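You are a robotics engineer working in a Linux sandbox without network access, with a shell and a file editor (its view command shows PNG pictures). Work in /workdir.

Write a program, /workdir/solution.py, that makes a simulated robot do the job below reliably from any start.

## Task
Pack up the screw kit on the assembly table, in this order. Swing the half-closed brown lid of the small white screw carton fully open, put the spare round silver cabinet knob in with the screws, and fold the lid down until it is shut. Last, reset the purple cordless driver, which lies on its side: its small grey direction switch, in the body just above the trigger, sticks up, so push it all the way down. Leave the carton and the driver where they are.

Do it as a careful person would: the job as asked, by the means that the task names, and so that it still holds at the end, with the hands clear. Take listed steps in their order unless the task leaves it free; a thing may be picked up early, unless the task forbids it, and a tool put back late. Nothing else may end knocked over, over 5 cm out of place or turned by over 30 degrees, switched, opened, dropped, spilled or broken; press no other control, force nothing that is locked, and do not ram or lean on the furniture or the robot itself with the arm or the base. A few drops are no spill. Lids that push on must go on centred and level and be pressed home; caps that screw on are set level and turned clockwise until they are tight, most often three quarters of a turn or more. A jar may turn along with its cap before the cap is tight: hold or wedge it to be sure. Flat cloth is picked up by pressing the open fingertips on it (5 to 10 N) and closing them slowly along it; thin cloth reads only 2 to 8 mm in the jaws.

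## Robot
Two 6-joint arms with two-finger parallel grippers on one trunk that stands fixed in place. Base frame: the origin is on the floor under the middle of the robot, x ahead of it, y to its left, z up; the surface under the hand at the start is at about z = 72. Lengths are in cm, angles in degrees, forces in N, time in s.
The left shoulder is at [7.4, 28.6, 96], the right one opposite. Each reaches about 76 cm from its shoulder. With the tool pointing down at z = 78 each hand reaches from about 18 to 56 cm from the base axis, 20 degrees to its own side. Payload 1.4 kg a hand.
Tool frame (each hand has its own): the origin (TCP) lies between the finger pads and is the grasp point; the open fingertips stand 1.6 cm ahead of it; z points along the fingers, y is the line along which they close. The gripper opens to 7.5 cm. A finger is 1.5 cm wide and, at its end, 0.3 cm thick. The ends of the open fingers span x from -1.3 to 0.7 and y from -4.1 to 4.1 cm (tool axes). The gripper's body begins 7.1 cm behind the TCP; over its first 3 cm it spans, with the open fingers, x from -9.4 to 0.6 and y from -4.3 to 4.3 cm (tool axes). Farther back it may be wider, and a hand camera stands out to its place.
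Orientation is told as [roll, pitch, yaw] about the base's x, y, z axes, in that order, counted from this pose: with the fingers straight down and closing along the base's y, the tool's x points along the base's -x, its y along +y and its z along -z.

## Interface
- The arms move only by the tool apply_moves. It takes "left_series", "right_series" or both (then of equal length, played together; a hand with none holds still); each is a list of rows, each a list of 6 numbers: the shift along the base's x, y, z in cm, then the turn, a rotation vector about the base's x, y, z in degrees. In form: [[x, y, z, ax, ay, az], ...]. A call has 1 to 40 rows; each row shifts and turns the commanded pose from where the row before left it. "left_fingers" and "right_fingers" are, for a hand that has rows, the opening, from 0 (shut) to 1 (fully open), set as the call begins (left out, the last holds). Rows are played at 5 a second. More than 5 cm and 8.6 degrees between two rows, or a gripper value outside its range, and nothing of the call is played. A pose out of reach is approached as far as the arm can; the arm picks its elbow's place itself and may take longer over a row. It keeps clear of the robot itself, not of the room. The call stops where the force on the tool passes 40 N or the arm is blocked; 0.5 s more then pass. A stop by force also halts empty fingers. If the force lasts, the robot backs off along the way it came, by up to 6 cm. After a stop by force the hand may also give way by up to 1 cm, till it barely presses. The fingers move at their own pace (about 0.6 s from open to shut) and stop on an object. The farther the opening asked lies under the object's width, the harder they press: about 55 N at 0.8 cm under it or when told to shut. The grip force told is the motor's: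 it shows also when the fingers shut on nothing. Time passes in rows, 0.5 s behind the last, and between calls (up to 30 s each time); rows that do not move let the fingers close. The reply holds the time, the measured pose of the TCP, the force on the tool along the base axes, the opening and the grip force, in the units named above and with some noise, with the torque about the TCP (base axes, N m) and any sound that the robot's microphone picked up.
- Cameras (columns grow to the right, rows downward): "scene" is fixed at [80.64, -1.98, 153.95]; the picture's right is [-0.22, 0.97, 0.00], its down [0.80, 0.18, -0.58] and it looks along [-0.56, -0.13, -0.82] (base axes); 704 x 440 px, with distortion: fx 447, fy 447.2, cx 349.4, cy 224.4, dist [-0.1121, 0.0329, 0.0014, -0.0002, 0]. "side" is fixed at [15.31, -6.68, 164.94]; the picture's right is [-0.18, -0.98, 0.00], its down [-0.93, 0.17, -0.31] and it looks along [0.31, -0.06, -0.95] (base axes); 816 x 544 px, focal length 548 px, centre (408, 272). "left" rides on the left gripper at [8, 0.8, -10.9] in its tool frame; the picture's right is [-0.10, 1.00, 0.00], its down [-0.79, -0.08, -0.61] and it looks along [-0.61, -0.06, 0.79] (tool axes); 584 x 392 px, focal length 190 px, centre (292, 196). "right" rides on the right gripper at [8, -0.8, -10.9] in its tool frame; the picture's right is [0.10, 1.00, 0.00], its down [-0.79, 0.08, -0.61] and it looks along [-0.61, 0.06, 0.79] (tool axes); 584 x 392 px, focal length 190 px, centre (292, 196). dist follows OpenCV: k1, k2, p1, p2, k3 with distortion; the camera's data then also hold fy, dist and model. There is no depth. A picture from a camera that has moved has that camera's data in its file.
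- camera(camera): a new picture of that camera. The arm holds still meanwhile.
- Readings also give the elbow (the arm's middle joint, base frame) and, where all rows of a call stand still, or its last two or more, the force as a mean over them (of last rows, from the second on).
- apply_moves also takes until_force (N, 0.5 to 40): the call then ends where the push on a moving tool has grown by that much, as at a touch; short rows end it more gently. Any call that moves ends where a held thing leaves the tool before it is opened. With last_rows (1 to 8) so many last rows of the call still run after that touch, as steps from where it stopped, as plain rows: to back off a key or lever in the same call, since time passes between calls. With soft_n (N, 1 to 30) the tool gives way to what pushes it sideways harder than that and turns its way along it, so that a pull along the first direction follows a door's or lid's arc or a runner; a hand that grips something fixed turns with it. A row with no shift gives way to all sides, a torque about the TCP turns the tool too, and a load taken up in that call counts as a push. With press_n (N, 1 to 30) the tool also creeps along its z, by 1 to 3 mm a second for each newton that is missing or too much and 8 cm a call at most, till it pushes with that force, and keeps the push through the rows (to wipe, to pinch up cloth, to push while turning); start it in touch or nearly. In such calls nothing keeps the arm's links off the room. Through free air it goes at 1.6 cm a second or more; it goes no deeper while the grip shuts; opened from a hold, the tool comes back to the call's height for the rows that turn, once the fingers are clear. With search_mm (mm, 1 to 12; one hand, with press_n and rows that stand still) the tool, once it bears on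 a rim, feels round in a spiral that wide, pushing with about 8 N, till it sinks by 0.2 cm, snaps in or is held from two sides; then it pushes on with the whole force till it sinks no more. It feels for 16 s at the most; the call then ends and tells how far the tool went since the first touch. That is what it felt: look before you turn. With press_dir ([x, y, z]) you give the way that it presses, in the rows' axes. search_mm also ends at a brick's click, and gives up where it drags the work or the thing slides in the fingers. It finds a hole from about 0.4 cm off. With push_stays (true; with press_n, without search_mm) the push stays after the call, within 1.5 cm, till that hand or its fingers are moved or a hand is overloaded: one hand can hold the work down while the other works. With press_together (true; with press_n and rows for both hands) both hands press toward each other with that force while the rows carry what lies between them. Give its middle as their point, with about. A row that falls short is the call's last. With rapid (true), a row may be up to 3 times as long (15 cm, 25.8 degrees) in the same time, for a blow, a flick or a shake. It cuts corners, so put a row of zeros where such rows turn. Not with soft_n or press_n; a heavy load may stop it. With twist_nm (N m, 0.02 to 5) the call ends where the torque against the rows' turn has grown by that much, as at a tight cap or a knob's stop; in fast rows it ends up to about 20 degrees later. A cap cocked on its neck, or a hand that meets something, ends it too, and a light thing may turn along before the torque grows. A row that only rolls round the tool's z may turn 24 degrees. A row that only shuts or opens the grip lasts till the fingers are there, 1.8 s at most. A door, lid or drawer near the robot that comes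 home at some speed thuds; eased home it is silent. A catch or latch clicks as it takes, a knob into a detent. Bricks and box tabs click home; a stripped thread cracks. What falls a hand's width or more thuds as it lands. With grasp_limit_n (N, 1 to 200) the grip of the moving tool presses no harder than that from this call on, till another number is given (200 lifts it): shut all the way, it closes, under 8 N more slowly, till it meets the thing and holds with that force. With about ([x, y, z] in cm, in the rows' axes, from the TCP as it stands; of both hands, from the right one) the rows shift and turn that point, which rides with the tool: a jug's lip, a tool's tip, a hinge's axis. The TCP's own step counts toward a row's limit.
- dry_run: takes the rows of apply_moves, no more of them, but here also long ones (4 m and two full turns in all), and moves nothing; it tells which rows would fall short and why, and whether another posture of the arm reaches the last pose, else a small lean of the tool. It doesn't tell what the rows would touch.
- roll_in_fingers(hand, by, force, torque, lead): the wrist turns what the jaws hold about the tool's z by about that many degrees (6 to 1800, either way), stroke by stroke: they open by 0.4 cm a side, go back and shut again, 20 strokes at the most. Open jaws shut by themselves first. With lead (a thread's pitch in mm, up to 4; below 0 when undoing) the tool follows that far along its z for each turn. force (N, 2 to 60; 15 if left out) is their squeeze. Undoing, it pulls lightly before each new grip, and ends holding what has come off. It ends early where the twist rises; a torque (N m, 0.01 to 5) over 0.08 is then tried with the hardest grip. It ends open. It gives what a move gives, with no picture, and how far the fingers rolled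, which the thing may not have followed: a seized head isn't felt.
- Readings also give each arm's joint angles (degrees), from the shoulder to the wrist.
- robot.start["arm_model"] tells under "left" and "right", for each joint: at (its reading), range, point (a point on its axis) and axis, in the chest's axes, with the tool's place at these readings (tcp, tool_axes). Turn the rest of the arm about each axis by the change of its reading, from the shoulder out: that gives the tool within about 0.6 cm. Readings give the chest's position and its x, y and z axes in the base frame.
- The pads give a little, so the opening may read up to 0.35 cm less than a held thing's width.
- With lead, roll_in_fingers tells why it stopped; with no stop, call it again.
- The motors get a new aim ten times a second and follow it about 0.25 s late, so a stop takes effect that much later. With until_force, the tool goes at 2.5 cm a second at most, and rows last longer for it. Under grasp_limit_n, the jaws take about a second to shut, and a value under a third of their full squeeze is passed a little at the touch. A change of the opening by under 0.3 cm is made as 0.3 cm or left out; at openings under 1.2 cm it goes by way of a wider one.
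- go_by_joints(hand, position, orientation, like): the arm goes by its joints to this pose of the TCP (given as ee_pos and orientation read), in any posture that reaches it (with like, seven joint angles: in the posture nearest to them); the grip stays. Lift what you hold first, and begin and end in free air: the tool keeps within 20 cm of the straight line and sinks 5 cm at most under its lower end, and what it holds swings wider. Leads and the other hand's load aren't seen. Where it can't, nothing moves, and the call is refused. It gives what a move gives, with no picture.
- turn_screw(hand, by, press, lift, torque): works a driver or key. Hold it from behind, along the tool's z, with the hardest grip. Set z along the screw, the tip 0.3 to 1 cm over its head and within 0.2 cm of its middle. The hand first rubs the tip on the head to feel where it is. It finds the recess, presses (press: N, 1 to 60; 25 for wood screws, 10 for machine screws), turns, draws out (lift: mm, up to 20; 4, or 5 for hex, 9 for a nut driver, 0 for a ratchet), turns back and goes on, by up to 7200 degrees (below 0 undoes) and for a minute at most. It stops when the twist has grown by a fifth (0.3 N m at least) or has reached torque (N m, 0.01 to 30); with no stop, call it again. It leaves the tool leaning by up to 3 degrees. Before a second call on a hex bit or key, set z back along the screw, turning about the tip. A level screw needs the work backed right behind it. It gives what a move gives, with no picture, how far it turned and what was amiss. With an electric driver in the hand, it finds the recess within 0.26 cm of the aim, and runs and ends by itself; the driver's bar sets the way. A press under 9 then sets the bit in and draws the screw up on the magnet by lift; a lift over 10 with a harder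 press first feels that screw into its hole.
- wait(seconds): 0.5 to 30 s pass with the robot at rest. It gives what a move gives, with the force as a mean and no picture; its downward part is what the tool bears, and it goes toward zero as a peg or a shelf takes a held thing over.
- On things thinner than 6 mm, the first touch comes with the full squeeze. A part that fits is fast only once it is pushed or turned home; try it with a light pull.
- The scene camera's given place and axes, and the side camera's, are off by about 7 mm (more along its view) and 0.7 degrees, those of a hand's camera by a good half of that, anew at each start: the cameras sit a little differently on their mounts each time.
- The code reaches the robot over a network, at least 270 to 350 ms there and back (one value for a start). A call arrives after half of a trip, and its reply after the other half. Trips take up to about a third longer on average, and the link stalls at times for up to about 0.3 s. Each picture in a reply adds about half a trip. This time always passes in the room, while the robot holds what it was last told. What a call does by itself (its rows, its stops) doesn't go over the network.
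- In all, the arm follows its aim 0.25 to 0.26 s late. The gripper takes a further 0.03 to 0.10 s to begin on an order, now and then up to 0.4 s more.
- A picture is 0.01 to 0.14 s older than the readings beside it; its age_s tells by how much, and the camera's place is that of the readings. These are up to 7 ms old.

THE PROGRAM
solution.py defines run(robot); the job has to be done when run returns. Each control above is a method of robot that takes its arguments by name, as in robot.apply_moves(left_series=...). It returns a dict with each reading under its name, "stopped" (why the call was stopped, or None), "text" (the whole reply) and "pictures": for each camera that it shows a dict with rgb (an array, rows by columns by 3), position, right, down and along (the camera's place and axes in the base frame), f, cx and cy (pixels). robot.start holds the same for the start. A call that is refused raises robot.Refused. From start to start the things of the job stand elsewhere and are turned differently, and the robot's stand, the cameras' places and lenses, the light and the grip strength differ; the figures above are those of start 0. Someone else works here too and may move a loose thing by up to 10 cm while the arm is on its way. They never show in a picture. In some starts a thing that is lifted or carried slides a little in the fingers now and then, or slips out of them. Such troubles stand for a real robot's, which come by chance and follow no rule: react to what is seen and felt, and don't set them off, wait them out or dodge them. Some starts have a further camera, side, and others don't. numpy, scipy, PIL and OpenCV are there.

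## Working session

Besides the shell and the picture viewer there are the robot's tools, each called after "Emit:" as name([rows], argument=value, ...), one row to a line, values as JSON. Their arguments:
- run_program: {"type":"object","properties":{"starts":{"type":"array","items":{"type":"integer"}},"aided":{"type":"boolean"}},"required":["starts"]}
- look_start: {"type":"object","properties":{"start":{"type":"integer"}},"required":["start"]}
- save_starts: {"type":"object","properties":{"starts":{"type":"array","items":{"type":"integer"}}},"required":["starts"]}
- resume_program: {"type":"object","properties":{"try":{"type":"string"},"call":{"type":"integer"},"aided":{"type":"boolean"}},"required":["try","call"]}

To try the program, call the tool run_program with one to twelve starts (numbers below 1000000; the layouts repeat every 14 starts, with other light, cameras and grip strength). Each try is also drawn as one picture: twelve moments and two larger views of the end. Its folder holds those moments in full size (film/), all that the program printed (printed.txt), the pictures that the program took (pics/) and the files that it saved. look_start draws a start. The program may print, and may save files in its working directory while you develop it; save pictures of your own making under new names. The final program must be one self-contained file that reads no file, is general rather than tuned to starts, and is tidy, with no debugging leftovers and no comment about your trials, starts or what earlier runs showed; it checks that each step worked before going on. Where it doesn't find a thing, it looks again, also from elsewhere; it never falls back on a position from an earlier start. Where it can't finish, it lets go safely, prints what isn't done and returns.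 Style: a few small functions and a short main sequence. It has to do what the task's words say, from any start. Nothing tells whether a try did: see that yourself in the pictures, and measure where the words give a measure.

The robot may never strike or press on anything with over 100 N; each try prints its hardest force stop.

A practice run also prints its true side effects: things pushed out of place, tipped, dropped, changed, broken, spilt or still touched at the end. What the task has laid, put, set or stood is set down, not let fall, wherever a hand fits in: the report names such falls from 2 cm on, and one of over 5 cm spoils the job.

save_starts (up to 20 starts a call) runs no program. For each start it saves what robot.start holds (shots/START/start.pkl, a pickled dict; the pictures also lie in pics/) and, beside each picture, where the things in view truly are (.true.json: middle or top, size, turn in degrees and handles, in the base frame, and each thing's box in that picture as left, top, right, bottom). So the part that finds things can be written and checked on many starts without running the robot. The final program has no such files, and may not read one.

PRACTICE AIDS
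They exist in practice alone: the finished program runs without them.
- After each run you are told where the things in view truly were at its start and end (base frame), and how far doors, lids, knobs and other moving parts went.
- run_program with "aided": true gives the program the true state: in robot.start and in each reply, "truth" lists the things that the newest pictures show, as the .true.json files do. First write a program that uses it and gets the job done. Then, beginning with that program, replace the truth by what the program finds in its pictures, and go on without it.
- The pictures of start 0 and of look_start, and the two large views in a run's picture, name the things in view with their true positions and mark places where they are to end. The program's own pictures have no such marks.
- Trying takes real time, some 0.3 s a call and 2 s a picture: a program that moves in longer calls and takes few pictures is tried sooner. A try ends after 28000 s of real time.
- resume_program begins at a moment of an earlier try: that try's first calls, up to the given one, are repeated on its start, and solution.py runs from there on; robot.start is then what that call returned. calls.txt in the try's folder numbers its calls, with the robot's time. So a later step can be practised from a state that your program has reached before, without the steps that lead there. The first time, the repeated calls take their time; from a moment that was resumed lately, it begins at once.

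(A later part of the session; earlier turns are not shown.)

```bash
cd /workdir && sed -n 1030,1345p solution.py
```

```text
        before, short = short, abs(sweep_lid(bench, target, depth) - target)
        if short < (7 if target == LID_OPEN else 4) or before - 1.5 < short < 9:
            bench.carton.pose[4] = target
            return
    raise Trouble("the lid does not go all the way")


def half_shut_lid(bench):
    """Bring the lid to where it overhangs no part of the table."""
    if bench.carton.pose[4] > LID_BEHIND:
        raise_lid(bench)
    if bench.carton.pose[4] > 80:
        sweep_lid(bench, 55)


def open_lid(bench):
    """Open the lid, having first moved the knob from where the lid would hide it or bar the way."""
    if bench.knob.pose is None and bench.search(bench.knob):
        half_shut_lid(bench)
        bench.find(bench.knob)
    if knob_under_lid(bench):
        half_shut_lid(bench)
        move_knob_aside(bench)
    if bench.carton.pose[4] < LID_OPEN - 7:
        push_lid_home(bench, LID_OPEN)


def shut_lid(bench):
    if bench.carton.pose[4] > LID_BEHIND:
        raise_lid(bench)
    push_lid_home(bench, 0)


# ---------------------------------------------------------------- the knob

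GRASP_GAP = 5.2
WIDER_THAN_SCREWS = 0.95


def grasping(knob, parts, like=None):
    """The course on which open fingers come down round the knob: its stem if upright, else its head."""
    lying = 45 < knob[4] < 135
    head, stem = knob_parts(knob)[0].corners.mean(0), about(Z, knob[3]) @ X * lying
    spot = np.r_[head[:2], knob[2] + (0.6 if lying else 1.55)]

    def course(arm):
        axes = arm.attitudes(spot)
        axes = axes[np.abs(axes[:, 2, 1]) < 0.4]
        tips = spot - axes @ [-0.35, 0, -1] * [1, 1, 0] - lowest_corner(axes) * Z
        hover = tips - 5 * axes[:, :, 2]
        eyes = hover + axes @ CAMERA
        merit = -(axes[:, 2, 1] / 0.16) ** 2 - slant(axes[:, :, 2]) / 30 - (slant(spot - eyes) / 40) ** 2
        merit += np.minimum(clearance(tips, axes, BODY, CLUTTER), 0) - 4 * (axes[:, :, 1] @ stem) ** 2
        covered = sum(hidden(point, eyes, parts) for point in spot + lathe(Z, 0, (0, 2.2))[::4])
        merit -= np.where(covered > 2, np.inf, 1.5 * covered)
        if like is not None:
            merit -= angle_between(axes, like) / 10
        hand, things = balls(GRASP_GAP), except_for(parts, "table")
        return merit, [Stage(hover, axes, hand, parts), Stage((hover + tips) / 2, axes, hand, parts),
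                       Stage(tips, axes, balls(GRASP_GAP, 2.5), parts), Stage(tips, axes, hand, things)]
    return course


def knob_under_lid(bench):
    """Whether the knob is much harder to take with the lid open than with it half shut."""
    def ease(angle):
        way = plan(bench.arms, grasping(bench.knob.pose, bench.parts_with_lid(angle, bench.knob)))
        return way[0] if way else -99
    return ease(LID_OPEN) < ease(45) - (8 if bench.carton.pose[4] > LID_BEHIND else 3.5)


def check_hold(arm):
    if arm.gap < 0.6:
        raise Trouble("the knob is not in the fingers")


def see_neighbours(bench, arm, like):
    """The fixed cameras are some way off, so the hand itself has to see what stands near the knob."""
    for thing in (bench.carton, bench.driver):
        near = min(part.distance(bench.knob.pose[:3] + 2 * Z) for part in thing.parts) < 8
        if (near and not thing.seen_by_hand) or not bench.hand_cameras[arm.name].learnt:
            bench.look(arm.name, bench.knob, bench.inspect(arm, thing, like).view)


def hover_over_knob(bench):
    """Bring a hand over the knob until it sees it where expected. Returns the arm and its way down."""
    knob = bench.knob

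    def way(arm=None, like=None):
        return bench.plan(grasping(knob.pose, bench.parts(knob), like), "take the knob", arm)

    for _ in range(4):
        arm, poses = way()
        see_neighbours(bench, arm, poses[0][1])
        poses = way(arm)[1]
        for _ in range(3):
            bench.go(arm, poses[0], GRASP_GAP)
            before, axes = knob.pose, poses[0][1]
            if not bench.look(arm.name, knob):
                if bench.search(knob):
                    knob.pose = None
                    raise Trouble("the knob is gone from its place")
                break
            if norm(knob.pose[:2] - before[:2]) > 4:
                break
            poses = way(arm, axes)[1]
            if angle_between(poses[0][1], axes) < 8 and norm(poses[0][0] - arm.pose[0]) < 1.8:
                return arm, poses
    raise Trouble("the knob does not stay in its place")


def pick_knob(bench):
    """Take the knob off the table. Returns the arm that holds it."""
    arm, poses = hover_over_knob(bench)
    arm.settle(poses[1], 0.3, 3)
    arm.settle(poses[2], 0.25, 3)
    arm.grip(0)
    check_hold(arm)
    tip, axes = arm.taken_at = arm.pose
    arm.held = (middle_of(bench.knob.parts) - tip) @ axes
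    arm.move([(tip + 1.5 * Z, axes), (poses[0][0] + Z, axes)], 1)
    check_hold(arm)
    return arm


def set_down(bench, arm, poses):
    """Carry the knob to the first pose, lower it through the others, let go and draw back."""
    bench.go(arm, poses[0])
    arm.settle(poses[0], 0.5, 2)
    for pose in poses[1:]:
        check_hold(arm)
        arm.move([pose], 0.8, rest=1)
    arm.settle(poses[-1], 0.8, 1, leeway=1.4)  # The knob may come to rest on the screws.
    check_hold(arm)
    tip, axes = arm.pose
    arm.grip(max(arm.gap + 1, 3.6))
    bench.knob.pose = np.r_[(tip + axes @ arm.held)[:2], bench.knob.pose[2:]]
    arm.held = None
    arm.withdraw(poses[0][0] - poses[-1][0] + Z)


def laying(bench, view):
    """The course on which the held knob is set down, as it was taken, on bare table clear of the lid."""
    spots = bench.knob.pose[:3] + grid(range(-16, 17, 2), range(-16, 17, 2), [0])
    around = lathe(Z, 0, (0, 2), (0, 4), (0, 6))
    bare = sample(view.colours["table"], view.project(spots[:, None] + around)).mean(1)
    parts = except_for(bench.parts(bench.knob) + bench.parts_with_lid(LID_OPEN, bench.knob), "table")
    room = np.min([part.distance(spots + 6 * Z) for part in parts], axis=0)

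    def course(arm):
        tip, axes = arm.taken_at
        swing = about(Z, arm.azimuth(spots) - arm.azimuth(tip))
        tips, axes = spots + swing @ (tip - bench.knob.pose[:3]), swing @ axes
        merit = 6 * bare + np.minimum(room, 7) / 2 - norm(spots - tip) / 10
        merit -= np.maximum(norm(spots - arm.base - TABLE * Z) - 55, 0) / 4
        hand = np.r_[balls(GRASP_GAP), [[*arm.held, 3]]]
        return merit, [Stage(tips - back * axes[:, :, 2] + 0.1 * Z, axes, hand, parts) for back in (5, 1.5, 0)]
    return course


def move_knob_aside(bench):
    bench.park()
    view = bench.view("scene")
    arm = pick_knob(bench)
    set_down(bench, arm, bench.plan(laying(bench, view), "set the knob aside", arm)[1])
    if not bench.look(arm.name, bench.knob):
        bench.find(bench.knob)


def placing(bench):
    """The course on which the held knob goes straight down into the carton."""
    carton = bench.carton.pose
    walls = except_for(bench.parts(bench.knob), "floor", "table")

    def course(arm):
        axes, hand = arm.attitudes(carton[:3]), np.r_[balls(4), [[*arm.held, 1.8]]]
        local = (hand[:, :3] - arm.held) @ np.swapaxes(axes, -1, -2) @ about(Z, carton[3]) + 2.6 * Z
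        radii = np.where(local[..., 2] - hand[:, 3] < 8, hand[:, 3], -99)[..., None]
        middle = ((local + radii).max(1) + (local - radii).min(1)) / 2 * [1, 1, 0]
        tips = on_thing(carton, 2.6 * Z - middle) - axes @ arm.held
        merit = -slant(axes[:, :, 2]) / 30 - angle_between(axes, arm.pose[1]) / 90
        return merit, [Stage(tips + up * Z, axes, hand, walls) for up in (9.5, 5, 1.5, 0)]
    return course


def knob_packed(bench):
    """Whether a look into the carton, with one hand or the other, shows the knob."""
    def steep(eyes):
        return -slant(middle_of(bench.carton.parts[:5]) - eyes) / 3
    for arm in sorted(bench.arms, key=lambda arm: norm(arm.pose[0] - bench.carton.pose[:3])):
        if plan([arm], viewing(middle_of(bench.carton.parts), 15, bench.parts())):
            view = bench.inspect(arm, bench.carton, telling=steep).view
            if bench.carton.contents(view) > WIDER_THAN_SCREWS:
                return True
    return False


def pack_knob(bench):
    if bench.knob.pose is None and bench.carton.pose[4] > 100 and knob_packed(bench):
        return
    if bench.knob.pose is None or bench.carton.pose[4] < LID_BEHIND or knob_under_lid(bench):
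        open_lid(bench)
    arm, what = pick_knob(bench), "reach into the carton"
    bench.go(arm, bench.plan(placing(bench), what, arm)[1][0])
    check_hold(arm)
    if not bench.look(arm.name, bench.carton):
        bench.inspect(arm, bench.carton)
    set_down(bench, arm, bench.plan(placing(bench), what, arm)[1])
    bench.knob.pose = None
    if not knob_packed(bench) and not bench.search(bench.knob):
        raise Trouble("the knob has landed outside the carton")


# ---------------------------------------------------------------- the switch

# Where on the switch each press aims, and how hard it bears.
PRESSES = [((0, 0), 11), ((-0.25, -0.25), 16), ((0.25, 0.1), 16), ((0, -0.5), 22), ((-0.3, 0.3), 22), ((0, 0), 30)]


def pressing(bench, aim, like=None):
    """The course on which the shut fingers come down on the switch, their straight side to the motor."""
    driver, parts = bench.driver.pose, bench.parts()
    spot, to_motor = on_thing(driver, SWITCH_FLUSH + [*aim, 0]), about(Z, driver[3]) @ Y
    beside = except_for(parts, "switch", "neck", "handle")

    def course(arm):
        axes = arm.attitudes(spot)
        real = bench.hand_cameras[arm.name].twist @ axes
        dip, bank = -real[:, 2, 0], -real[:, 2, 1]
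        tips = spot - 0.75 * real[:, :, 0] - np.clip(bank, -0.2, 0.2)[:, None] * real[:, :, 1]
        merit = 10 * (real[:, :, 0] @ to_motor - 1) - ((dip - 0.12) / 0.1) ** 2 - (bank / 0.25) ** 2
        if like is not None:
            merit -= angle_between(axes, like) / 10
        return merit, [Stage(tips + 5 * Z, axes, balls(OPENING), parts),
                       Stage(tips + 2 * Z, axes, balls(0, 4), beside), Stage(tips, axes, balls(0, 6), beside)]
    return course


def switch_height(bench, arm):
    """Hover over the switch and see how far it sticks up."""
    for _ in range(3):
        hover = bench.plan(pressing(bench, (0, 0)), "press the switch", arm)[1][0]
        bench.go(arm, hover, OPENING)
        before, sighting = bench.driver.pose, bench.look(arm.name, bench.driver)
        if not sighting:
            bench.inspect(arm, bench.driver)
        elif norm(sighting.pose[:2] - before[:2]) < 2:
            return bench.driver.switch_height(sighting.view)
    raise Trouble("the switch cannot be made out")


def reset_switch(bench):
    arm, poses = bench.plan(pressing(bench, (0, 0)), "press the switch")
    bench.inspect(arm, bench.driver, poses[0][1])
    switch_height(bench, arm)
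    for aim, force in PRESSES:
        flush = bench.plan(pressing(bench, aim, arm.pose[1]), "press the switch", arm)[1][-1]
        arm.grip(0)
        arm.bear_down(flush, force)
        arm.withdraw(4 * Z)
        if switch_height(bench, arm) < 0.05:
            return
    raise Trouble("the switch does not go all the way down")


# ---------------------------------------------------------------- the job

def let_go(bench):
    """Put back whatever a hand holds, and take both hands out of the way."""
    for arm in bench.arms:
        if arm.pose[0][2] < TABLE + 11:
            arm.move([(arm.pose[0] + min(TABLE + 11 - arm.pose[0][2], 6) * Z, arm.pose[1])])
        if arm.loaded and arm.gap > 0.6:
            tip, axes = arm.taken_at
            set_down(bench, arm, [(tip - back * axes[:, 2], axes) for back in (5, 1.5, 0)])
        elif arm.loaded:
            arm.held = bench.knob.pose = None
    bench.park()


def survey(bench):
    bench.find(*bench.things)
    bench.carton.lid_known = True


def attempt(bench, step, tries=8):
    """Do a step; after a trouble let go, look at the table anew and begin it again."""
    for number in range(tries):
        try:
            if number:
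                let_go(bench)
                bench.carton.lid_known = False
                bench.find(bench.carton, bench.driver)
                bench.lid_angle(bench.nearest(bench.carton), bench.carton.pose[4])
            step(bench)
            return True
        except Exception as trouble:  # Whatever goes wrong, the hands still have to let go and clear.
            print(f"Trouble: {trouble}.")
    return False


def run(robot):
    bench = Bench(robot)
    to_do = {"find the things": survey, "open the lid": open_lid,
             "put the knob in": pack_knob, "shut the lid": shut_lid, "reset the switch": reset_switch}
    for name, step in list(to_do.items()):
        if not attempt(bench, step):
            break
        del to_do[name]
    attempt(bench, let_go, 1)
    print("Not done: " + ", ".join(to_do) + "." if to_do else "All done.")
```

Emit:
run_program(starts=[211,212,213,214,215,216,217], aided=false)

```text
start 211: the program ran to its end; ended at 224 s after 83 calls; force stops 0; side effects: none; picture: runs/033_start211/film.png
truly, at the start (base frame, cm): carton lid middle [51.9, 4.5, 83.1], turned to 39.8 degrees (shut 0.0, open 170.0); cabinet knob middle [69.2, -0.9, 73.3], turned -121.0 degrees; open screw carton middle [51.8, 3.7, 75.7], turned 80.0 degrees; cordless driver direction switch middle [67.2, -16.0, 75.5], slid to 0.8 (shut 0.0, open 0.8); carcass screw middle [47.4, 3.1, 72.8], turned 87.0 degrees; carcass screw middle [49.6, 3.2, 72.8], turned 82.0 degrees; carcass screw middle [53.7, 2.4, 72.8], turned 86.0 degrees; carcass screw middle [56.3, 3.9, 72.8], turned 87.0 degrees; battery pack middle [64.0, -29.7, 75.7], turned -18.0 degrees
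truly, at the end (base frame, cm): carton lid middle [51.5, 3.0, 79.6], turned to -0.0 degrees (shut 0.0, open 170.0); cabinet knob middle [51.8, 0.9, 73.7], turned -71.0 degrees; open screw carton middle [51.6, 3.5, 75.7], turned 80.0 degrees; cordless driver direction switch middle [67.5, -15.9, 74.7], slid to -0.0 (shut 0.0, open 0.8)
truly, parts that move: carton lid turns from 0 (shut) to 170 (open) degrees: 39.8 at the start, -0 to 170 on the way, -0 at the end; cordless driver direction switch slides from 0 (shut) to 8 (open) mm: 8 at the start, -0 to 8 on the way, -0 at the end; cordless driver trigger slides from 0 (shut) to 8 (open) mm: -0 at the start, -0 to -0 on the way, -0 at the end; cordless driver chuck turns from 0 (shut) to 360 (open) degrees: -0 at the start, -0 to -0 on the way, -0 at the end; battery release button turns from 0 (shut) to 10 (open) degrees: -0 at the start, -0 to -0 on the way, -0 at the end
All done.

start 212: the program ran to its end; ended at 244 s after 93 calls; force stops 0; side effects: none; picture: runs/033_start212/film.png
truly, at the start (base frame, cm): carton lid middle [39.0, 1.0, 83.1], turned to 39.8 degrees (shut 0.0, open 170.0); cabinet knob middle [60.0, 14.6, 73.3], turned 123.0 degrees; open screw carton middle [38.8, 1.8, 75.7], turned -76.0 degrees; cordless driver direction switch middle [62.2, -16.0, 75.5], slid to 0.8 (shut 0.0, open 0.8); carcass screw middle [36.5, 2.3, 72.8], turned -70.0 degrees; carcass screw middle [34.8, -0.1, 72.8], turned -69.0 degrees; carcass screw middle [39.3, 0.6, 72.8], turned -78.0 degrees; carcass screw middle [40.6, 3.1, 72.8], turned -74.0 degrees; carcass screw middle [42.6, 4.1, 72.8], turned -70.0 degrees; battery pack middle [59.0, -29.7, 75.7], turned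 -18.0 degrees; cordless driver middle [63.5, -19.2, 75.2], turned -18.0 degrees; cordless driver trigger middle [64.4, -18.3, 75.1], slid to -0.0 (shut 0.0, open 0.8)
truly, at the end (base frame, cm): carton lid middle [39.0, 2.0, 79.6], turned to -0.0 degrees (shut 0.0, open 170.0); cabinet knob middle [38.2, 1.0, 73.7], turned 120.0 degrees; open screw carton middle [39.1, 1.6, 75.7], turned -77.0 degrees; cordless driver direction switch middle [62.2, -16.0, 74.7], slid to -0.0 (shut 0.0, open 0.8)
truly, parts that move: carton lid turns from 0 (shut) to 170 (open) degrees: 39.8 at the start, -0 to 170 on the way, -0 at the end; cordless driver direction switch slides from 0 (shut) to 8 (open) mm: 8 at the start, -0 to 8 on the way, -0 at the end; cordless driver trigger slides from 0 (shut) to 8 (open) mm: -0 at the start, -0 to -0 on the way, -0 at the end; battery release button turns from 0 (shut) to 10 (open) degrees: -0 at the start, -0 to -0 on the way, -0 at the end; cordless driver chuck turns from 0 (shut) to 360 (open) degrees: -0 at the start, -0 to -0 on the way, -0 at the end
Trouble: the knob is not in the fingers.
All done.

start 213: the program ran to its end; ended at 259 s after 88 calls; force stops 0; side effects: none; picture: runs/033_start213/film.png
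truly, at the start (base frame, cm): carton lid middle [43.0, -12.1, 83.1], turned to 39.8 degrees (shut 0.0, open 170.0); cabinet knob middle [60.2, 17.1, 73.3], turned -13.0 degrees; open screw carton middle [42.9, -12.9, 75.7], turned 83.0 degrees; cordless driver direction switch middle [62.2, -16.0, 75.5], slid to 0.8 (shut 0.0, open 0.8); carcass screw middle [38.5, -13.7, 72.8], turned 89.0 degrees; carcass screw middle [40.8, -13.5, 72.8], turned 85.0 degrees; carcass screw middle [42.9, -11.5, 72.8], turned 81.0 degrees; carcass screw middle [44.9, -14.1, 72.8], turned 88.0 degrees; carcass screw middle [47.4, -12.5, 72.8], turned 90.0 degrees; battery pack middle [59.0, -29.7, 75.7], turned -18.0 degrees; cordless driver middle [63.5, -19.2, 75.2], turned -18.0 degrees; cordless driver trigger middle [64.4, -18.3, 75.1], slid to -0.0 (shut 0.0, open 0.8)
truly, at the end (base frame, cm): carton lid middle [42.9, -13.1, 79.6], turned to -0.0 degrees (shut 0.0, open 170.0); cabinet knob middle [46.1, -15.7, 74.1], turned 0.0 degrees; open screw carton middle [43.0, -12.6, 75.7], turned 87.0 degrees; cordless driver direction switch middle [62.2, -16.0, 74.7], slid to -0.0 (shut 0.0, open 0.8)
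truly, parts that move: carton lid turns from 0 (shut) to 170 (open) degrees: 39.8 at the start, -0 to 170 on the way, -0 at the end; cordless driver direction switch slides from 0 (shut) to 8 (open) mm: 8 at the start, -0 to 8 on the way, -0 at the end; cordless driver trigger slides from 0 (shut) to 8 (open) mm: -0 at the start, -0 to -0 on the way, -0 at the end; battery release button turns from 0 (shut) to 10 (open) degrees: -0 at the start, -0 to -0 on the way, -0 at the end; cordless driver chuck turns from 0 (shut) to 360 (open) degrees: -0 at the start, -0 to -0 on the way, -0 at the end
All done.

start 214: the program ran to its end; ended at 246 s after 98 calls; force stops 0; side effects: none; picture: runs/033_start214/film.png
truly, at the start (base frame, cm): carton lid middle [40.6, 1.4, 83.1], turned to 39.8 degrees (shut 0.0, open 170.0); cabinet knob middle [48.4, 13.1, 73.3], turned -68.0 degrees; open screw carton middle [40.2, 0.7, 75.7], turned 61.0 degrees; cordless driver direction switch middle [62.2, -16.0, 75.5], slid to 0.8 (shut 0.0, open 0.8); carcass screw middle [35.8, 1.6, 72.8], turned 67.0 degrees; carcass screw middle [38.0, 0.9, 72.8], turned 63.0 degrees; carcass screw middle [40.7, 2.0, 72.8], turned 59.0 degrees; carcass screw middle [41.6, -1.2, 72.8], turned 67.0 degrees; carcass screw middle [44.5, -0.6, 72.8], turned 68.0 degrees
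truly, at the end (base frame, cm): carton lid middle [40.1, 0.3, 79.6], turned to -0.0 degrees (shut 0.0, open 170.0); cabinet knob middle [40.2, -0.3, 74.1], turned 39.0 degrees; open screw carton middle [40.3, 0.7, 75.7], turned 63.0 degrees; cordless driver direction switch middle [62.2, -16.1, 74.7], slid to -0.0 (shut 0.0, open 0.8)
truly, parts that move: carton lid turns from 0 (shut) to 170 (open) degrees: 39.8 at the start, 0 to 170 on the way, -0 at the end; cordless driver direction switch slides from 0 (shut) to 8 (open) mm: 8 at the start, -0 to 8 on the way, -0 at the end; cordless driver trigger slides from 0 (shut) to 8 (open) mm: -0 at the start, -0 to -0 on the way, -0 at the end; cordless driver chuck turns from 0 (shut) to 360 (open) degrees: -0 at the start, -0 to -0 on the way, -0 at the end; battery release button turns from 0 (shut) to 10 (open) degrees: -0 at the start, -0 to -0 on the way, -0 at the end
All done.

start 215: the program ran to its end; ended at 287 s after 100 calls; force stops 0; side effects: none; picture: runs/033_start215/film.png
truly, at the start (base frame, cm): carton lid middle [45.6, -9.6, 83.1], turned to 39.8 degrees (shut 0.0, open 170.0); cabinet knob middle [57.6, 3.2, 73.3], turned -168.0 degrees; open screw carton middle [45.5, -10.4, 75.7], turned 84.0 degrees; cordless driver direction switch middle [62.2, -16.0, 75.5], slid to 0.8 (shut 0.0, open 0.8); carcass screw middle [43.4, -11.0, 72.8], turned 86.0 degrees; carcass screw middle [47.5, -11.6, 72.8], turned 90.0 degrees; carcass screw middle [45.5, -9.1, 72.8], turned 82.0 degrees; carcass screw middle [50.0, -10.0, 72.8], turned 91.0 degrees; battery pack middle [59.0, -29.8, 75.7], turned -18.0 degrees; cordless driver middle [63.4, -19.2, 75.2],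 turned -18.0 degrees; cordless driver trigger middle [64.4, -18.4, 75.1], slid to -0.0 (shut 0.0, open 0.8); battery release button middle [64.5, -31.8, 75.7], turned to -0.0 degrees (shut 0.0, open 10.0)
truly, at the end (base frame, cm): carton lid middle [46.3, -12.0, 79.6], turned to -0.0 degrees (shut 0.0, open 170.0); cabinet knob middle [50.3, -12.7, 73.6], turned -56.0 degrees; open screw carton middle [46.3, -11.5, 75.7], turned 87.0 degrees; cordless driver direction switch middle [62.2, -16.1, 74.7], slid to -0.0 (shut 0.0, open 0.8)
truly, parts that move: carton lid turns from 0 (shut) to 170 (open) degrees: 39.8 at the start, -0 to 170 on the way, -0 at the end; cordless driver direction switch slides from 0 (shut) to 8 (open) mm: 8 at the start, -0 to 8 on the way, -0 at the end; cordless driver trigger slides from 0 (shut) to 8 (open) mm: -0 at the start, -0 to -0 on the way, -0 at the end; battery release button turns from 0 (shut) to 10 (open) degrees: -0 at the start, -0 to -0 on the way, -0 at the end; cordless driver chuck turns from 0 (shut) to 360 (open) degrees: -0 at the start, -0 to -0 on the way, -0 at the end
All done.

start 216: the program ran to its end; ended at 227 s after 83 calls; force stops 0; side effects: none; picture: runs/033_start216/film.png
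truly, at the start (base frame, cm): carton lid middle [41.9, 11.8, 83.1], turned to 39.8 degrees (shut 0.0, open 170.0); cabinet knob middle [63.7, -2.5, 73.3], turned -17.0 degrees; open screw carton middle [41.6, 12.5, 75.7], turned -65.0 degrees; cordless driver direction switch middle [62.2, -16.0, 75.5], slid to 0.8 (shut 0.0, open 0.8); carcass screw middle [38.0, 9.8, 72.8], turned -57.0 degrees; carcass screw middle [39.3, 12.5, 72.8], turned -59.0 degrees; battery pack middle [59.0, -29.7, 75.7], turned -18.0 degrees; carcass screw middle [43.1, 14.2, 72.8], turned -63.0 degrees; cordless driver middle [63.5, -19.2, 75.2], turned -18.0 degrees; cordless driver trigger middle [64.4, -18.3, 75.1], slid to -0.0 (shut 0.0, open 0.8); carcass screw middle [44.9, 15.6, 72.8], turned -58.0 degrees
truly, at the end (base frame, cm): carton lid middle [41.7, 12.8, 79.6], turned to -0.0 degrees (shut 0.0, open 170.0); cabinet knob middle [40.2, 14.8, 73.7], turned -76.0 degrees; open screw carton middle [41.9, 12.4, 75.7], turned -68.0 degrees; cordless driver direction switch middle [62.2, -16.0, 74.7], slid to -0.0 (shut 0.0, open 0.8)
truly, parts that move: carton lid turns from 0 (shut) to 170 (open) degrees: 39.8 at the start, -0 to 170 on the way, -0 at the end; cordless driver direction switch slides from 0 (shut) to 8 (open) mm: 8 at the start, -0 to 8 on the way, -0 at the end; cordless driver trigger slides from 0 (shut) to 8 (open) mm: -0 at the start, -0 to -0 on the way, -0 at the end; cordless driver chuck turns from 0 (shut) to 360 (open) degrees: -0 at the start, -0 to -0 on the way, -0 at the end; battery release button turns from 0 (shut) to 10 (open) degrees: -0 at the start, -0 to -0 on the way, -0 at the end
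All done.

start 217: the program ran to its end; ended at 238 s after 88 calls; force stops 0; side effects: none; picture: runs/033_start217/film.png
truly, at the start (base frame, cm): carton lid middle [42.7, -10.4, 83.1], turned to 39.8 degrees (shut 0.0, open 170.0); cabinet knob middle [55.2, -8.5, 73.3], turned 69.0 degrees; open screw carton middle [43.1, -9.7, 75.7], turned -119.0 degrees; cordless driver direction switch middle [62.2, -21.0, 75.5], slid to 0.8 (shut 0.0, open 0.8); carcass screw middle [42.6, -11.0, 72.8], turned -121.0 degrees; carcass screw middle [38.8, -8.4, 72.8], turned -112.0 degrees; carcass screw middle [41.7, -7.8, 72.8], turned -113.0 degrees; carcass screw middle [45.3, -9.9, 72.8], turned -117.0 degrees; battery pack middle [59.0, -34.8, 75.7], turned -18.0 degrees; cordless driver middle [63.4, -24.2, 75.2], turned -18.0 degrees; cordless driver trigger middle [64.4, -23.4, 75.1], slid to -0.0 (shut 0.0, open 0.8); battery release button middle [64.5, -36.8, 75.7], turned to -0.0 degrees (shut 0.0, open 10.0)
truly, at the end (base frame, cm): carton lid middle [43.5, -9.6, 79.6], turned to -0.0 degrees (shut 0.0, open 170.0); cabinet knob middle [43.6, -11.9, 73.7], turned 89.0 degrees; open screw carton middle [43.2, -10.0, 75.7], turned -123.0 degrees; cordless driver direction switch middle [62.2, -21.1, 74.7], slid to -0.0 (shut 0.0, open 0.8)
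truly, parts that move: carton lid turns from 0 (shut) to 170 (open) degrees: 39.8 at the start, -0 to 170 on the way, -0 at the end; cordless driver direction switch slides from 0 (shut) to 8 (open) mm: 8 at the start, -0 to 8 on the way, -0 at the end; cordless driver trigger slides from 0 (shut) to 8 (open) mm: -0 at the start, -0 to -0 on the way, -0 at the end; battery release button turns from 0 (shut) to 10 (open) degrees: -0 at the start, -0 to -0 on the way, -0 at the end; cordless driver chuck turns from 0 (shut) to 360 (open) degrees: -0 at the start, -0 to -0 on the way, -0 at the end
All done.
```

View /workdir/runs/033_start212/film.png

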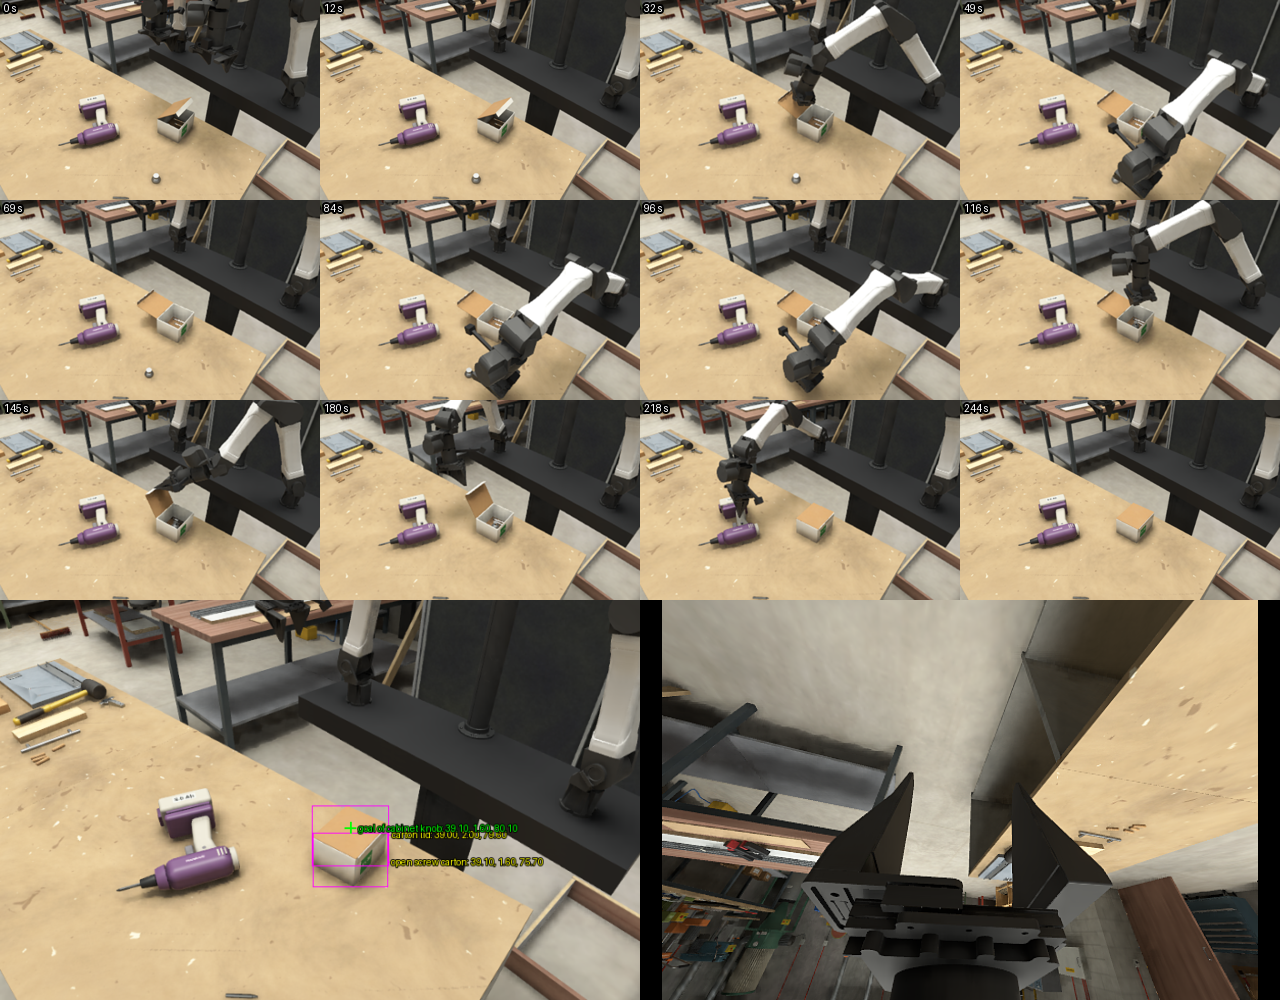

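```bash
cd /workdir && ls runs/033_start212 runs/033_start212/pics && cut -c1-220 runs/033_start212/calls.txt | sed -n 14,50p
```

```text
runs/033_start212:
calls.txt
film
film.png
pics
printed.txt
solution.py

runs/033_start212/pics:
000_left.json
000_left.png
000_right.json
000_right.png
000_scene.json
000_scene.png
000_side.json
000_side.png
005_scene.json
005_scene.png
008_left.json
008_left.png
022_left.json
022_left.png
025_left.json
025_left.png
036_scene.json
036_scene.png
039_left.json
039_left.png
042_left.json
042_left.png
044_left.json
044_left.png
055_left.json
055_left.png
066_left.json
066_left.png
070_left.json
070_left.png
083_left.json
083_left.png
087_right.json
087_right.png
100_right.json
100_right.png
103_right.json
103_right.png
105_right.json
105_right.png
120_right.json
120_right.png
14 43.7 s apply_moves
15 44.0 s camera
16 49.4 s apply_moves
17 49.6 s camera
18 51.9 s apply_moves
19 53.6 s apply_moves
20 54.8 s apply_moves
21 56.0 s apply_moves
22 59.2 s apply_moves
23 60.8 s apply_moves
24 69.1 s apply_moves
25 69.4 s camera
26 78.4 s apply_moves
27 78.7 s camera
28 84.0 s apply_moves
29 84.3 s camera
30 86.7 s apply_moves
31 87.1 s camera
32 89.0 s apply_moves
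33 90.4 s apply_moves
34 91.6 s apply_moves
35 93.2 s apply_moves
36 96.2 s apply_moves
37 98.4 s apply_moves
38 102.6 s apply_moves
39 102.9 s camera
40 105.2 s apply_moves
41 107.6 s apply_moves
42 109.8 s apply_moves
43 111.2 s apply_moves
44 113.2 s apply_moves
45 116.4 s apply_moves
46 117.8 s apply_moves
47 120.1 s apply_moves
48 120.3 s camera
49 129.9 s apply_moves
50 131.2 s apply_moves
```

Emit:
run_program(starts=[218,219,220,221,222,223,224], aided=false)

```text
start 218: the program ran to its end; ended at 219 s after 82 calls; force stops 0; side effects: none; picture: runs/034_start218/film.png
truly, at the start (base frame, cm): carton lid middle [37.4, -3.4, 83.1], turned to 39.8 degrees (shut 0.0, open 170.0); cabinet knob middle [60.7, -2.7, 73.3], turned 149.0 degrees; open screw carton middle [37.7, -4.1, 75.7], turned 114.0 degrees; cordless driver direction switch middle [62.2, -16.0, 75.5], slid to 0.8 (shut 0.0, open 0.8); carcass screw middle [37.0, -2.9, 72.8], turned 112.0 degrees; carcass screw middle [34.3, -7.1, 72.8], turned 121.0 degrees; carcass screw middle [36.2, -5.7, 72.8], turned 116.0 degrees; battery pack middle [59.0, -29.7, 75.7], turned -18.0 degrees; cordless driver middle [63.5, -19.2, 75.2], turned -18.0 degrees
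truly, at the end (base frame, cm): carton lid middle [38.7, -4.9, 79.6], turned to -0.0 degrees (shut 0.0, open 170.0); cabinet knob middle [39.5, -4.5, 74.1], turned 145.0 degrees; open screw carton middle [38.4, -4.5, 75.7], turned 120.0 degrees; cordless driver direction switch middle [62.2, -16.0, 74.7], slid to -0.0 (shut 0.0, open 0.8)
truly, parts that move: carton lid turns from 0 (shut) to 170 (open) degrees: 39.8 at the start, -0 to 170 on the way, -0 at the end; cordless driver direction switch slides from 0 (shut) to 8 (open) mm: 8 at the start, -0 to 8 on the way, -0 at the end; cordless driver trigger slides from 0 (shut) to 8 (open) mm: -0 at the start, -0 to -0 on the way, -0 at the end; battery release button turns from 0 (shut) to 10 (open) degrees: -0 at the start, -0 to -0 on the way, -0 at the end; cordless driver chuck turns from 0 (shut) to 360 (open) degrees: -0 at the start, -0 to -0 on the way, -0 at the end
All done.

start 219: the program ran to its end; ended at 293 s after 102 calls; force stops 0; side effects: none; picture: runs/034_start219/film.png
truly, at the start (base frame, cm): carton lid middle [55.8, 2.9, 83.1], turned to 39.8 degrees (shut 0.0, open 170.0); cabinet knob middle [66.5, 9.6, 73.3], turned 90.0 degrees; open screw carton middle [55.9, 2.1, 75.7], turned 95.0 degrees; cordless driver direction switch middle [62.2, -16.0, 75.5], slid to 0.8 (shut 0.0, open 0.8); carcass screw middle [51.7, 0.4, 72.8], turned 101.0 degrees; carcass screw middle [53.9, 1.1, 72.8], turned 96.0 degrees; carcass screw middle [55.6, 3.4, 72.8], turned 93.0 degrees; battery pack middle [59.0, -29.7, 75.7], turned -18.0 degrees; cordless driver middle [63.5, -19.2, 75.2], turned -18.0 degrees; cordless driver trigger middle [64.4, -18.3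, 75.1], slid to -0.0 (shut 0.0, open 0.8)
truly, at the end (base frame, cm): carton lid middle [56.4, 1.3, 79.6], turned to -0.0 degrees (shut 0.0, open 170.0); cabinet knob middle [57.7, -1.2, 73.7], turned 56.0 degrees; open screw carton middle [56.3, 1.7, 75.7], turned 98.0 degrees; cordless driver direction switch middle [62.2, -16.0, 74.7], slid to -0.0 (shut 0.0, open 0.8)
truly, parts that move: carton lid turns from 0 (shut) to 170 (open) degrees: 39.8 at the start, -0 to 170 on the way, -0 at the end; cordless driver direction switch slides from 0 (shut) to 8 (open) mm: 8 at the start, -0 to 8 on the way, -0 at the end; cordless driver trigger slides from 0 (shut) to 8 (open) mm: -0 at the start, -0 to -0 on the way, -0 at the end; cordless driver chuck turns from 0 (shut) to 360 (open) degrees: -0 at the start, -0 to -0 on the way, -0 at the end; battery release button turns from 0 (shut) to 10 (open) degrees: -0 at the start, -0 to -0 on the way, -0 at the end
All done.

start 220: the program ran to its end; ended at 2125 s after 443 calls; force stops 0; side effects: none; picture: runs/034_start220/film.png
truly, at the start (base frame, cm): carton lid middle [42.3, -6.7, 83.1], turned to 39.8 degrees (shut 0.0, open 170.0); cabinet knob middle [59.6, 13.3, 73.3], turned -138.0 degrees; open screw carton middle [43.1, -6.9, 75.7], turned 168.0 degrees; cordless driver direction switch middle [62.2, -16.0, 75.5], slid to 0.8 (shut 0.0, open 0.8); carcass screw middle [43.5, -9.1, 72.8], turned 169.0 degrees; carcass screw middle [41.8, -6.8, 72.8], turned 166.0 degrees; carcass screw middle [43.2, -2.4, 72.8], turned 175.0 degrees; battery pack middle [59.0, -29.8, 75.7], turned -18.0 degrees; cordless driver middle [63.4, -19.2, 75.2], turned -18.0 degrees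; cordless driver trigger middle [64.4, -18.4, 75.1], slid to -0.0 (shut 0.0, open 0.8); battery release button middle [64.5, -31.8, 75.7], turned to -0.0 degrees (shut 0.0, open 10.0)
truly, at the end (base frame, cm): carton lid middle [32.6, -4.3, 80.6], turned to 170.0 degrees (shut 0.0, open 170.0); cabinet knob middle [59.6, 13.3, 73.3], turned -138.0 degrees; open screw carton middle [42.7, -6.9, 75.7], turned 166.0 degrees; cordless driver direction switch middle [62.2, -16.0, 75.5], slid to 0.8 (shut 0.0, open 0.8)
truly, parts that move: carton lid turns from 0 (shut) to 170 (open) degrees: 39.8 at the start, 39.8 to 170 on the way, 170 at the end; cordless driver direction switch slides from 0 (shut) to 8 (open) mm: 8 at the start, 8 to 8 on the way, 8 at the end; cordless driver trigger slides from 0 (shut) to 8 (open) mm: -0 at the start, -0 to -0 on the way, -0 at the end; battery release button turns from 0 (shut) to 10 (open) degrees: -0 at the start, -0 to -0 on the way, -0 at the end; cordless driver chuck turns from 0 (shut) to 360 (open) degrees: -0 at the start, -0 to -0 on the way, -0 at the end
Trouble: the carton is nowhere to be seen.
Trouble: the carton is nowhere to be seen.
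Trouble: the carton is nowhere to be seen.
Trouble: the carton is nowhere to be seen.
Trouble: the carton is nowhere to be seen.
Trouble: the carton is nowhere to be seen.
Trouble: the carton is nowhere to be seen.
Trouble: the carton is nowhere to be seen.
Not done: open the lid, put the knob in, shut the lid, reset the switch.

start 221: the program ran to its end; ended at 230 s after 85 calls; force stops 0; side effects: none; picture: runs/034_start221/film.png
truly, at the start (base frame, cm): carton lid middle [44.9, -11.9, 83.1], turned to 39.8 degrees (shut 0.0, open 170.0); cabinet knob middle [46.5, 8.3, 73.3], turned 146.0 degrees; open screw carton middle [44.1, -12.1, 75.7], turned 11.0 degrees; cordless driver direction switch middle [62.2, -16.0, 75.5], slid to 0.8 (shut 0.0, open 0.8); carcass screw middle [43.6, -14.3, 72.8], turned 17.0 degrees; carcass screw middle [42.8, -10.2, 72.8], turned 13.0 degrees; carcass screw middle [41.9, -8.2, 72.8], turned 18.0 degrees; carcass screw middle [45.9, -16.2, 72.8], turned 19.0 degrees; carcass screw middle [45.4, -11.6, 72.8], turned 9.0 degrees; battery pack middle [59.0, -29.7, 75.7], turned -18.0 degrees; cordless driver middle [63.5, -19.2, 75.2], turned -18.0 degrees; cordless driver trigger middle [64.4, -18.3, 75.1], slid to -0.0 (shut 0.0, open 0.8)
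truly, at the end (base frame, cm): carton lid middle [43.1, -12.1, 79.6], turned to -0.0 degrees (shut 0.0, open 170.0); cabinet knob middle [45.1, -14.6, 74.1], turned 113.0 degrees; open screw carton middle [43.6, -12.0, 75.7], turned 10.0 degrees; cordless driver direction switch middle [62.2, -16.0, 74.7], slid to -0.0 (shut 0.0, open 0.8)
truly, parts that move: carton lid turns from 0 (shut) to 170 (open) degrees: 39.8 at the start, -0 to 170 on the way, -0 at the end; cordless driver direction switch slides from 0 (shut) to 8 (open) mm: 8 at the start, -0 to 8 on the way, -0 at the end; cordless driver trigger slides from 0 (shut) to 8 (open) mm: -0 at the start, -0 to -0 on the way, -0 at the end; battery release button turns from 0 (shut) to 10 (open) degrees: -0 at the start, -0 to -0 on the way, -0 at the end; cordless driver chuck turns from 0 (shut) to 360 (open) degrees: -0 at the start, -0 to -0 on the way, -0 at the end
All done.

start 222: the program ran to its end; ended at 202 s after 76 calls; force stops 0; side effects: none; picture: runs/034_start222/film.png
truly, at the start (base frame, cm): carton lid middle [38.0, 5.3, 83.1], turned to 39.8 degrees (shut 0.0, open 170.0); cabinet knob middle [59.6, 10.5, 73.3], turned 102.0 degrees; open screw carton middle [37.5, 5.9, 75.7], turned -47.0 degrees; cordless driver direction switch middle [62.2, -16.0, 75.5], slid to 0.8 (shut 0.0, open 0.8); carcass screw middle [38.4, 7.9, 72.8], turned -45.0 degrees; carcass screw middle [35.3, 5.2, 72.8], turned -42.0 degrees; carcass screw middle [39.7, 9.8, 72.8], turned -41.0 degrees; carcass screw middle [38.5, 5.0, 72.8], turned -49.0 degrees; carcass screw middle [34.9, 2.3, 72.8], turned -40.0 degrees
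truly, at the end (base frame, cm): carton lid middle [36.7, 6.1, 79.6], turned to -0.0 degrees (shut 0.0, open 170.0); cabinet knob middle [35.9, 5.9, 74.1], turned -47.0 degrees; open screw carton middle [37.0, 5.8, 75.7], turned -47.0 degrees; cordless driver direction switch middle [62.2, -16.1, 74.7], slid to -0.0 (shut 0.0, open 0.8)
truly, parts that move: carton lid turns from 0 (shut) to 170 (open) degrees: 39.8 at the start, -0 to 170 on the way, -0 at the end; cordless driver direction switch slides from 0 (shut) to 8 (open) mm: 8 at the start, -0 to 8 on the way, -0 at the end; cordless driver trigger slides from 0 (shut) to 8 (open) mm: -0 at the start, -0 to -0 on the way, -0 at the end; cordless driver chuck turns from 0 (shut) to 360 (open) degrees: -0 at the start, -0 to -0 on the way, -0 at the end; battery release button turns from 0 (shut) to 10 (open) degrees: -0 at the start, -0 to -0 on the way, -0 at the end
All done.

start 223: the program ran to its end; ended at 215 s after 82 calls; force stops 0; side effects: none; picture: runs/034_start223/film.png
truly, at the start (base frame, cm): carton lid middle [35.6, 1.6, 83.1], turned to 39.8 degrees (shut 0.0, open 170.0); cabinet knob middle [58.8, 6.2, 73.3], turned -127.0 degrees; open screw carton middle [35.1, 1.0, 75.7], turned 53.0 degrees; cordless driver direction switch middle [62.2, -21.0, 75.5], slid to 0.8 (shut 0.0, open 0.8); carcass screw middle [30.9, 2.5, 72.8], turned 59.0 degrees; carcass screw middle [36.2, -1.0, 72.8], turned 59.0 degrees; carcass screw middle [32.9, 1.6, 72.8], turned 55.0 degrees; carcass screw middle [39.1, -0.9, 72.8], turned 60.0 degrees; carcass screw middle [35.8, 2.2, 72.8], turned 51.0 degrees; cordless driver middle [63.5, -24.2, 75.2], turned -18.0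 degrees; battery pack middle [59.0, -34.7, 75.7], turned -18.0 degrees; cordless driver trigger middle [64.4, -23.3, 75.1], slid to -0.0 (shut 0.0, open 0.8)
truly, at the end (base frame, cm): carton lid middle [34.6, 0.7, 79.6], turned to -0.0 degrees (shut 0.0, open 170.0); cabinet knob middle [35.0, 0.2, 74.1], turned -153.0 degrees; open screw carton middle [34.9, 1.0, 75.7], turned 53.0 degrees; cordless driver direction switch middle [62.2, -21.0, 74.7], slid to -0.0 (shut 0.0, open 0.8)
truly, parts that move: carton lid turns from 0 (shut) to 170 (open) degrees: 39.8 at the start, -0 to 170 on the way, -0 at the end; cordless driver direction switch slides from 0 (shut) to 8 (open) mm: 8 at the start, -0 to 8 on the way, -0 at the end; cordless driver trigger slides from 0 (shut) to 8 (open) mm: -0 at the start, -0 to -0 on the way, -0 at the end; cordless driver chuck turns from 0 (shut) to 360 (open) degrees: -0 at the start, -0 to -0 on the way, -0 at the end; battery release button turns from 0 (shut) to 10 (open) degrees: -0 at the start, -0 to -0 on the way, -0 at the end
All done.

start 224: the program ran to its end; ended at 193 s after 78 calls; force stops 0; side effects: none; picture: runs/034_start224/film.png
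truly, at the start (base frame, cm): carton lid middle [37.1, -11.3, 83.1], turned to 39.8 degrees (shut 0.0, open 170.0); cabinet knob middle [54.2, -2.0, 73.3], turned 173.0 degrees; open screw carton middle [37.0, -10.5, 75.7], turned -84.0 degrees; cordless driver direction switch middle [62.2, -16.0, 75.5], slid to 0.8 (shut 0.0, open 0.8); carcass screw middle [34.8, -9.8, 72.8], turned -78.0 degrees; carcass screw middle [37.3, -11.8, 72.8], turned -86.0 degrees; carcass screw middle [39.0, -9.4, 72.8], turned -82.0 degrees; carcass screw middle [41.1, -8.7, 72.8], turned -78.0 degrees; battery pack middle [59.0, -29.8, 75.7], turned -18.0 degrees; battery release button middle [64.5, -31.8, 75.7], turned to -0.0 degrees (shut 0.0, open 10.0); cordless driver middle [63.4, -19.2, 75.2], turned -18.0 degrees; cordless driver trigger middle [64.4, -18.4, 75.1], slid to -0.0 (shut 0.0, open 0.8)
truly, at the end (base frame, cm): carton lid middle [37.0, -9.7, 79.6], turned to -0.0 degrees (shut 0.0, open 170.0); cabinet knob middle [36.1, -9.3, 74.0], turned 140.0 degrees; open screw carton middle [37.0, -10.2, 75.7], turned -87.0 degrees; cordless driver direction switch middle [62.2, -16.1, 74.7], slid to -0.0 (shut 0.0, open 0.8)
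truly, parts that move: carton lid turns from 0 (shut) to 170 (open) degrees: 39.8 at the start, 0 to 170 on the way, -0 at the end; cordless driver direction switch slides from 0 (shut) to 8 (open) mm: 8 at the start, -0 to 8 on the way, -0 at the end; battery release button turns from 0 (shut) to 10 (open) degrees: -0 at the start, -0 to -0 on the way, -0 at the end; cordless driver trigger slides from 0 (shut) to 8 (open) mm: -0 at the start, -0 to -0 on the way, -0 at the end; cordless driver chuck turns from 0 (shut) to 360 (open) degrees: -0 at the start, -0 to -0 on the way, -0 at the end
All done.
```

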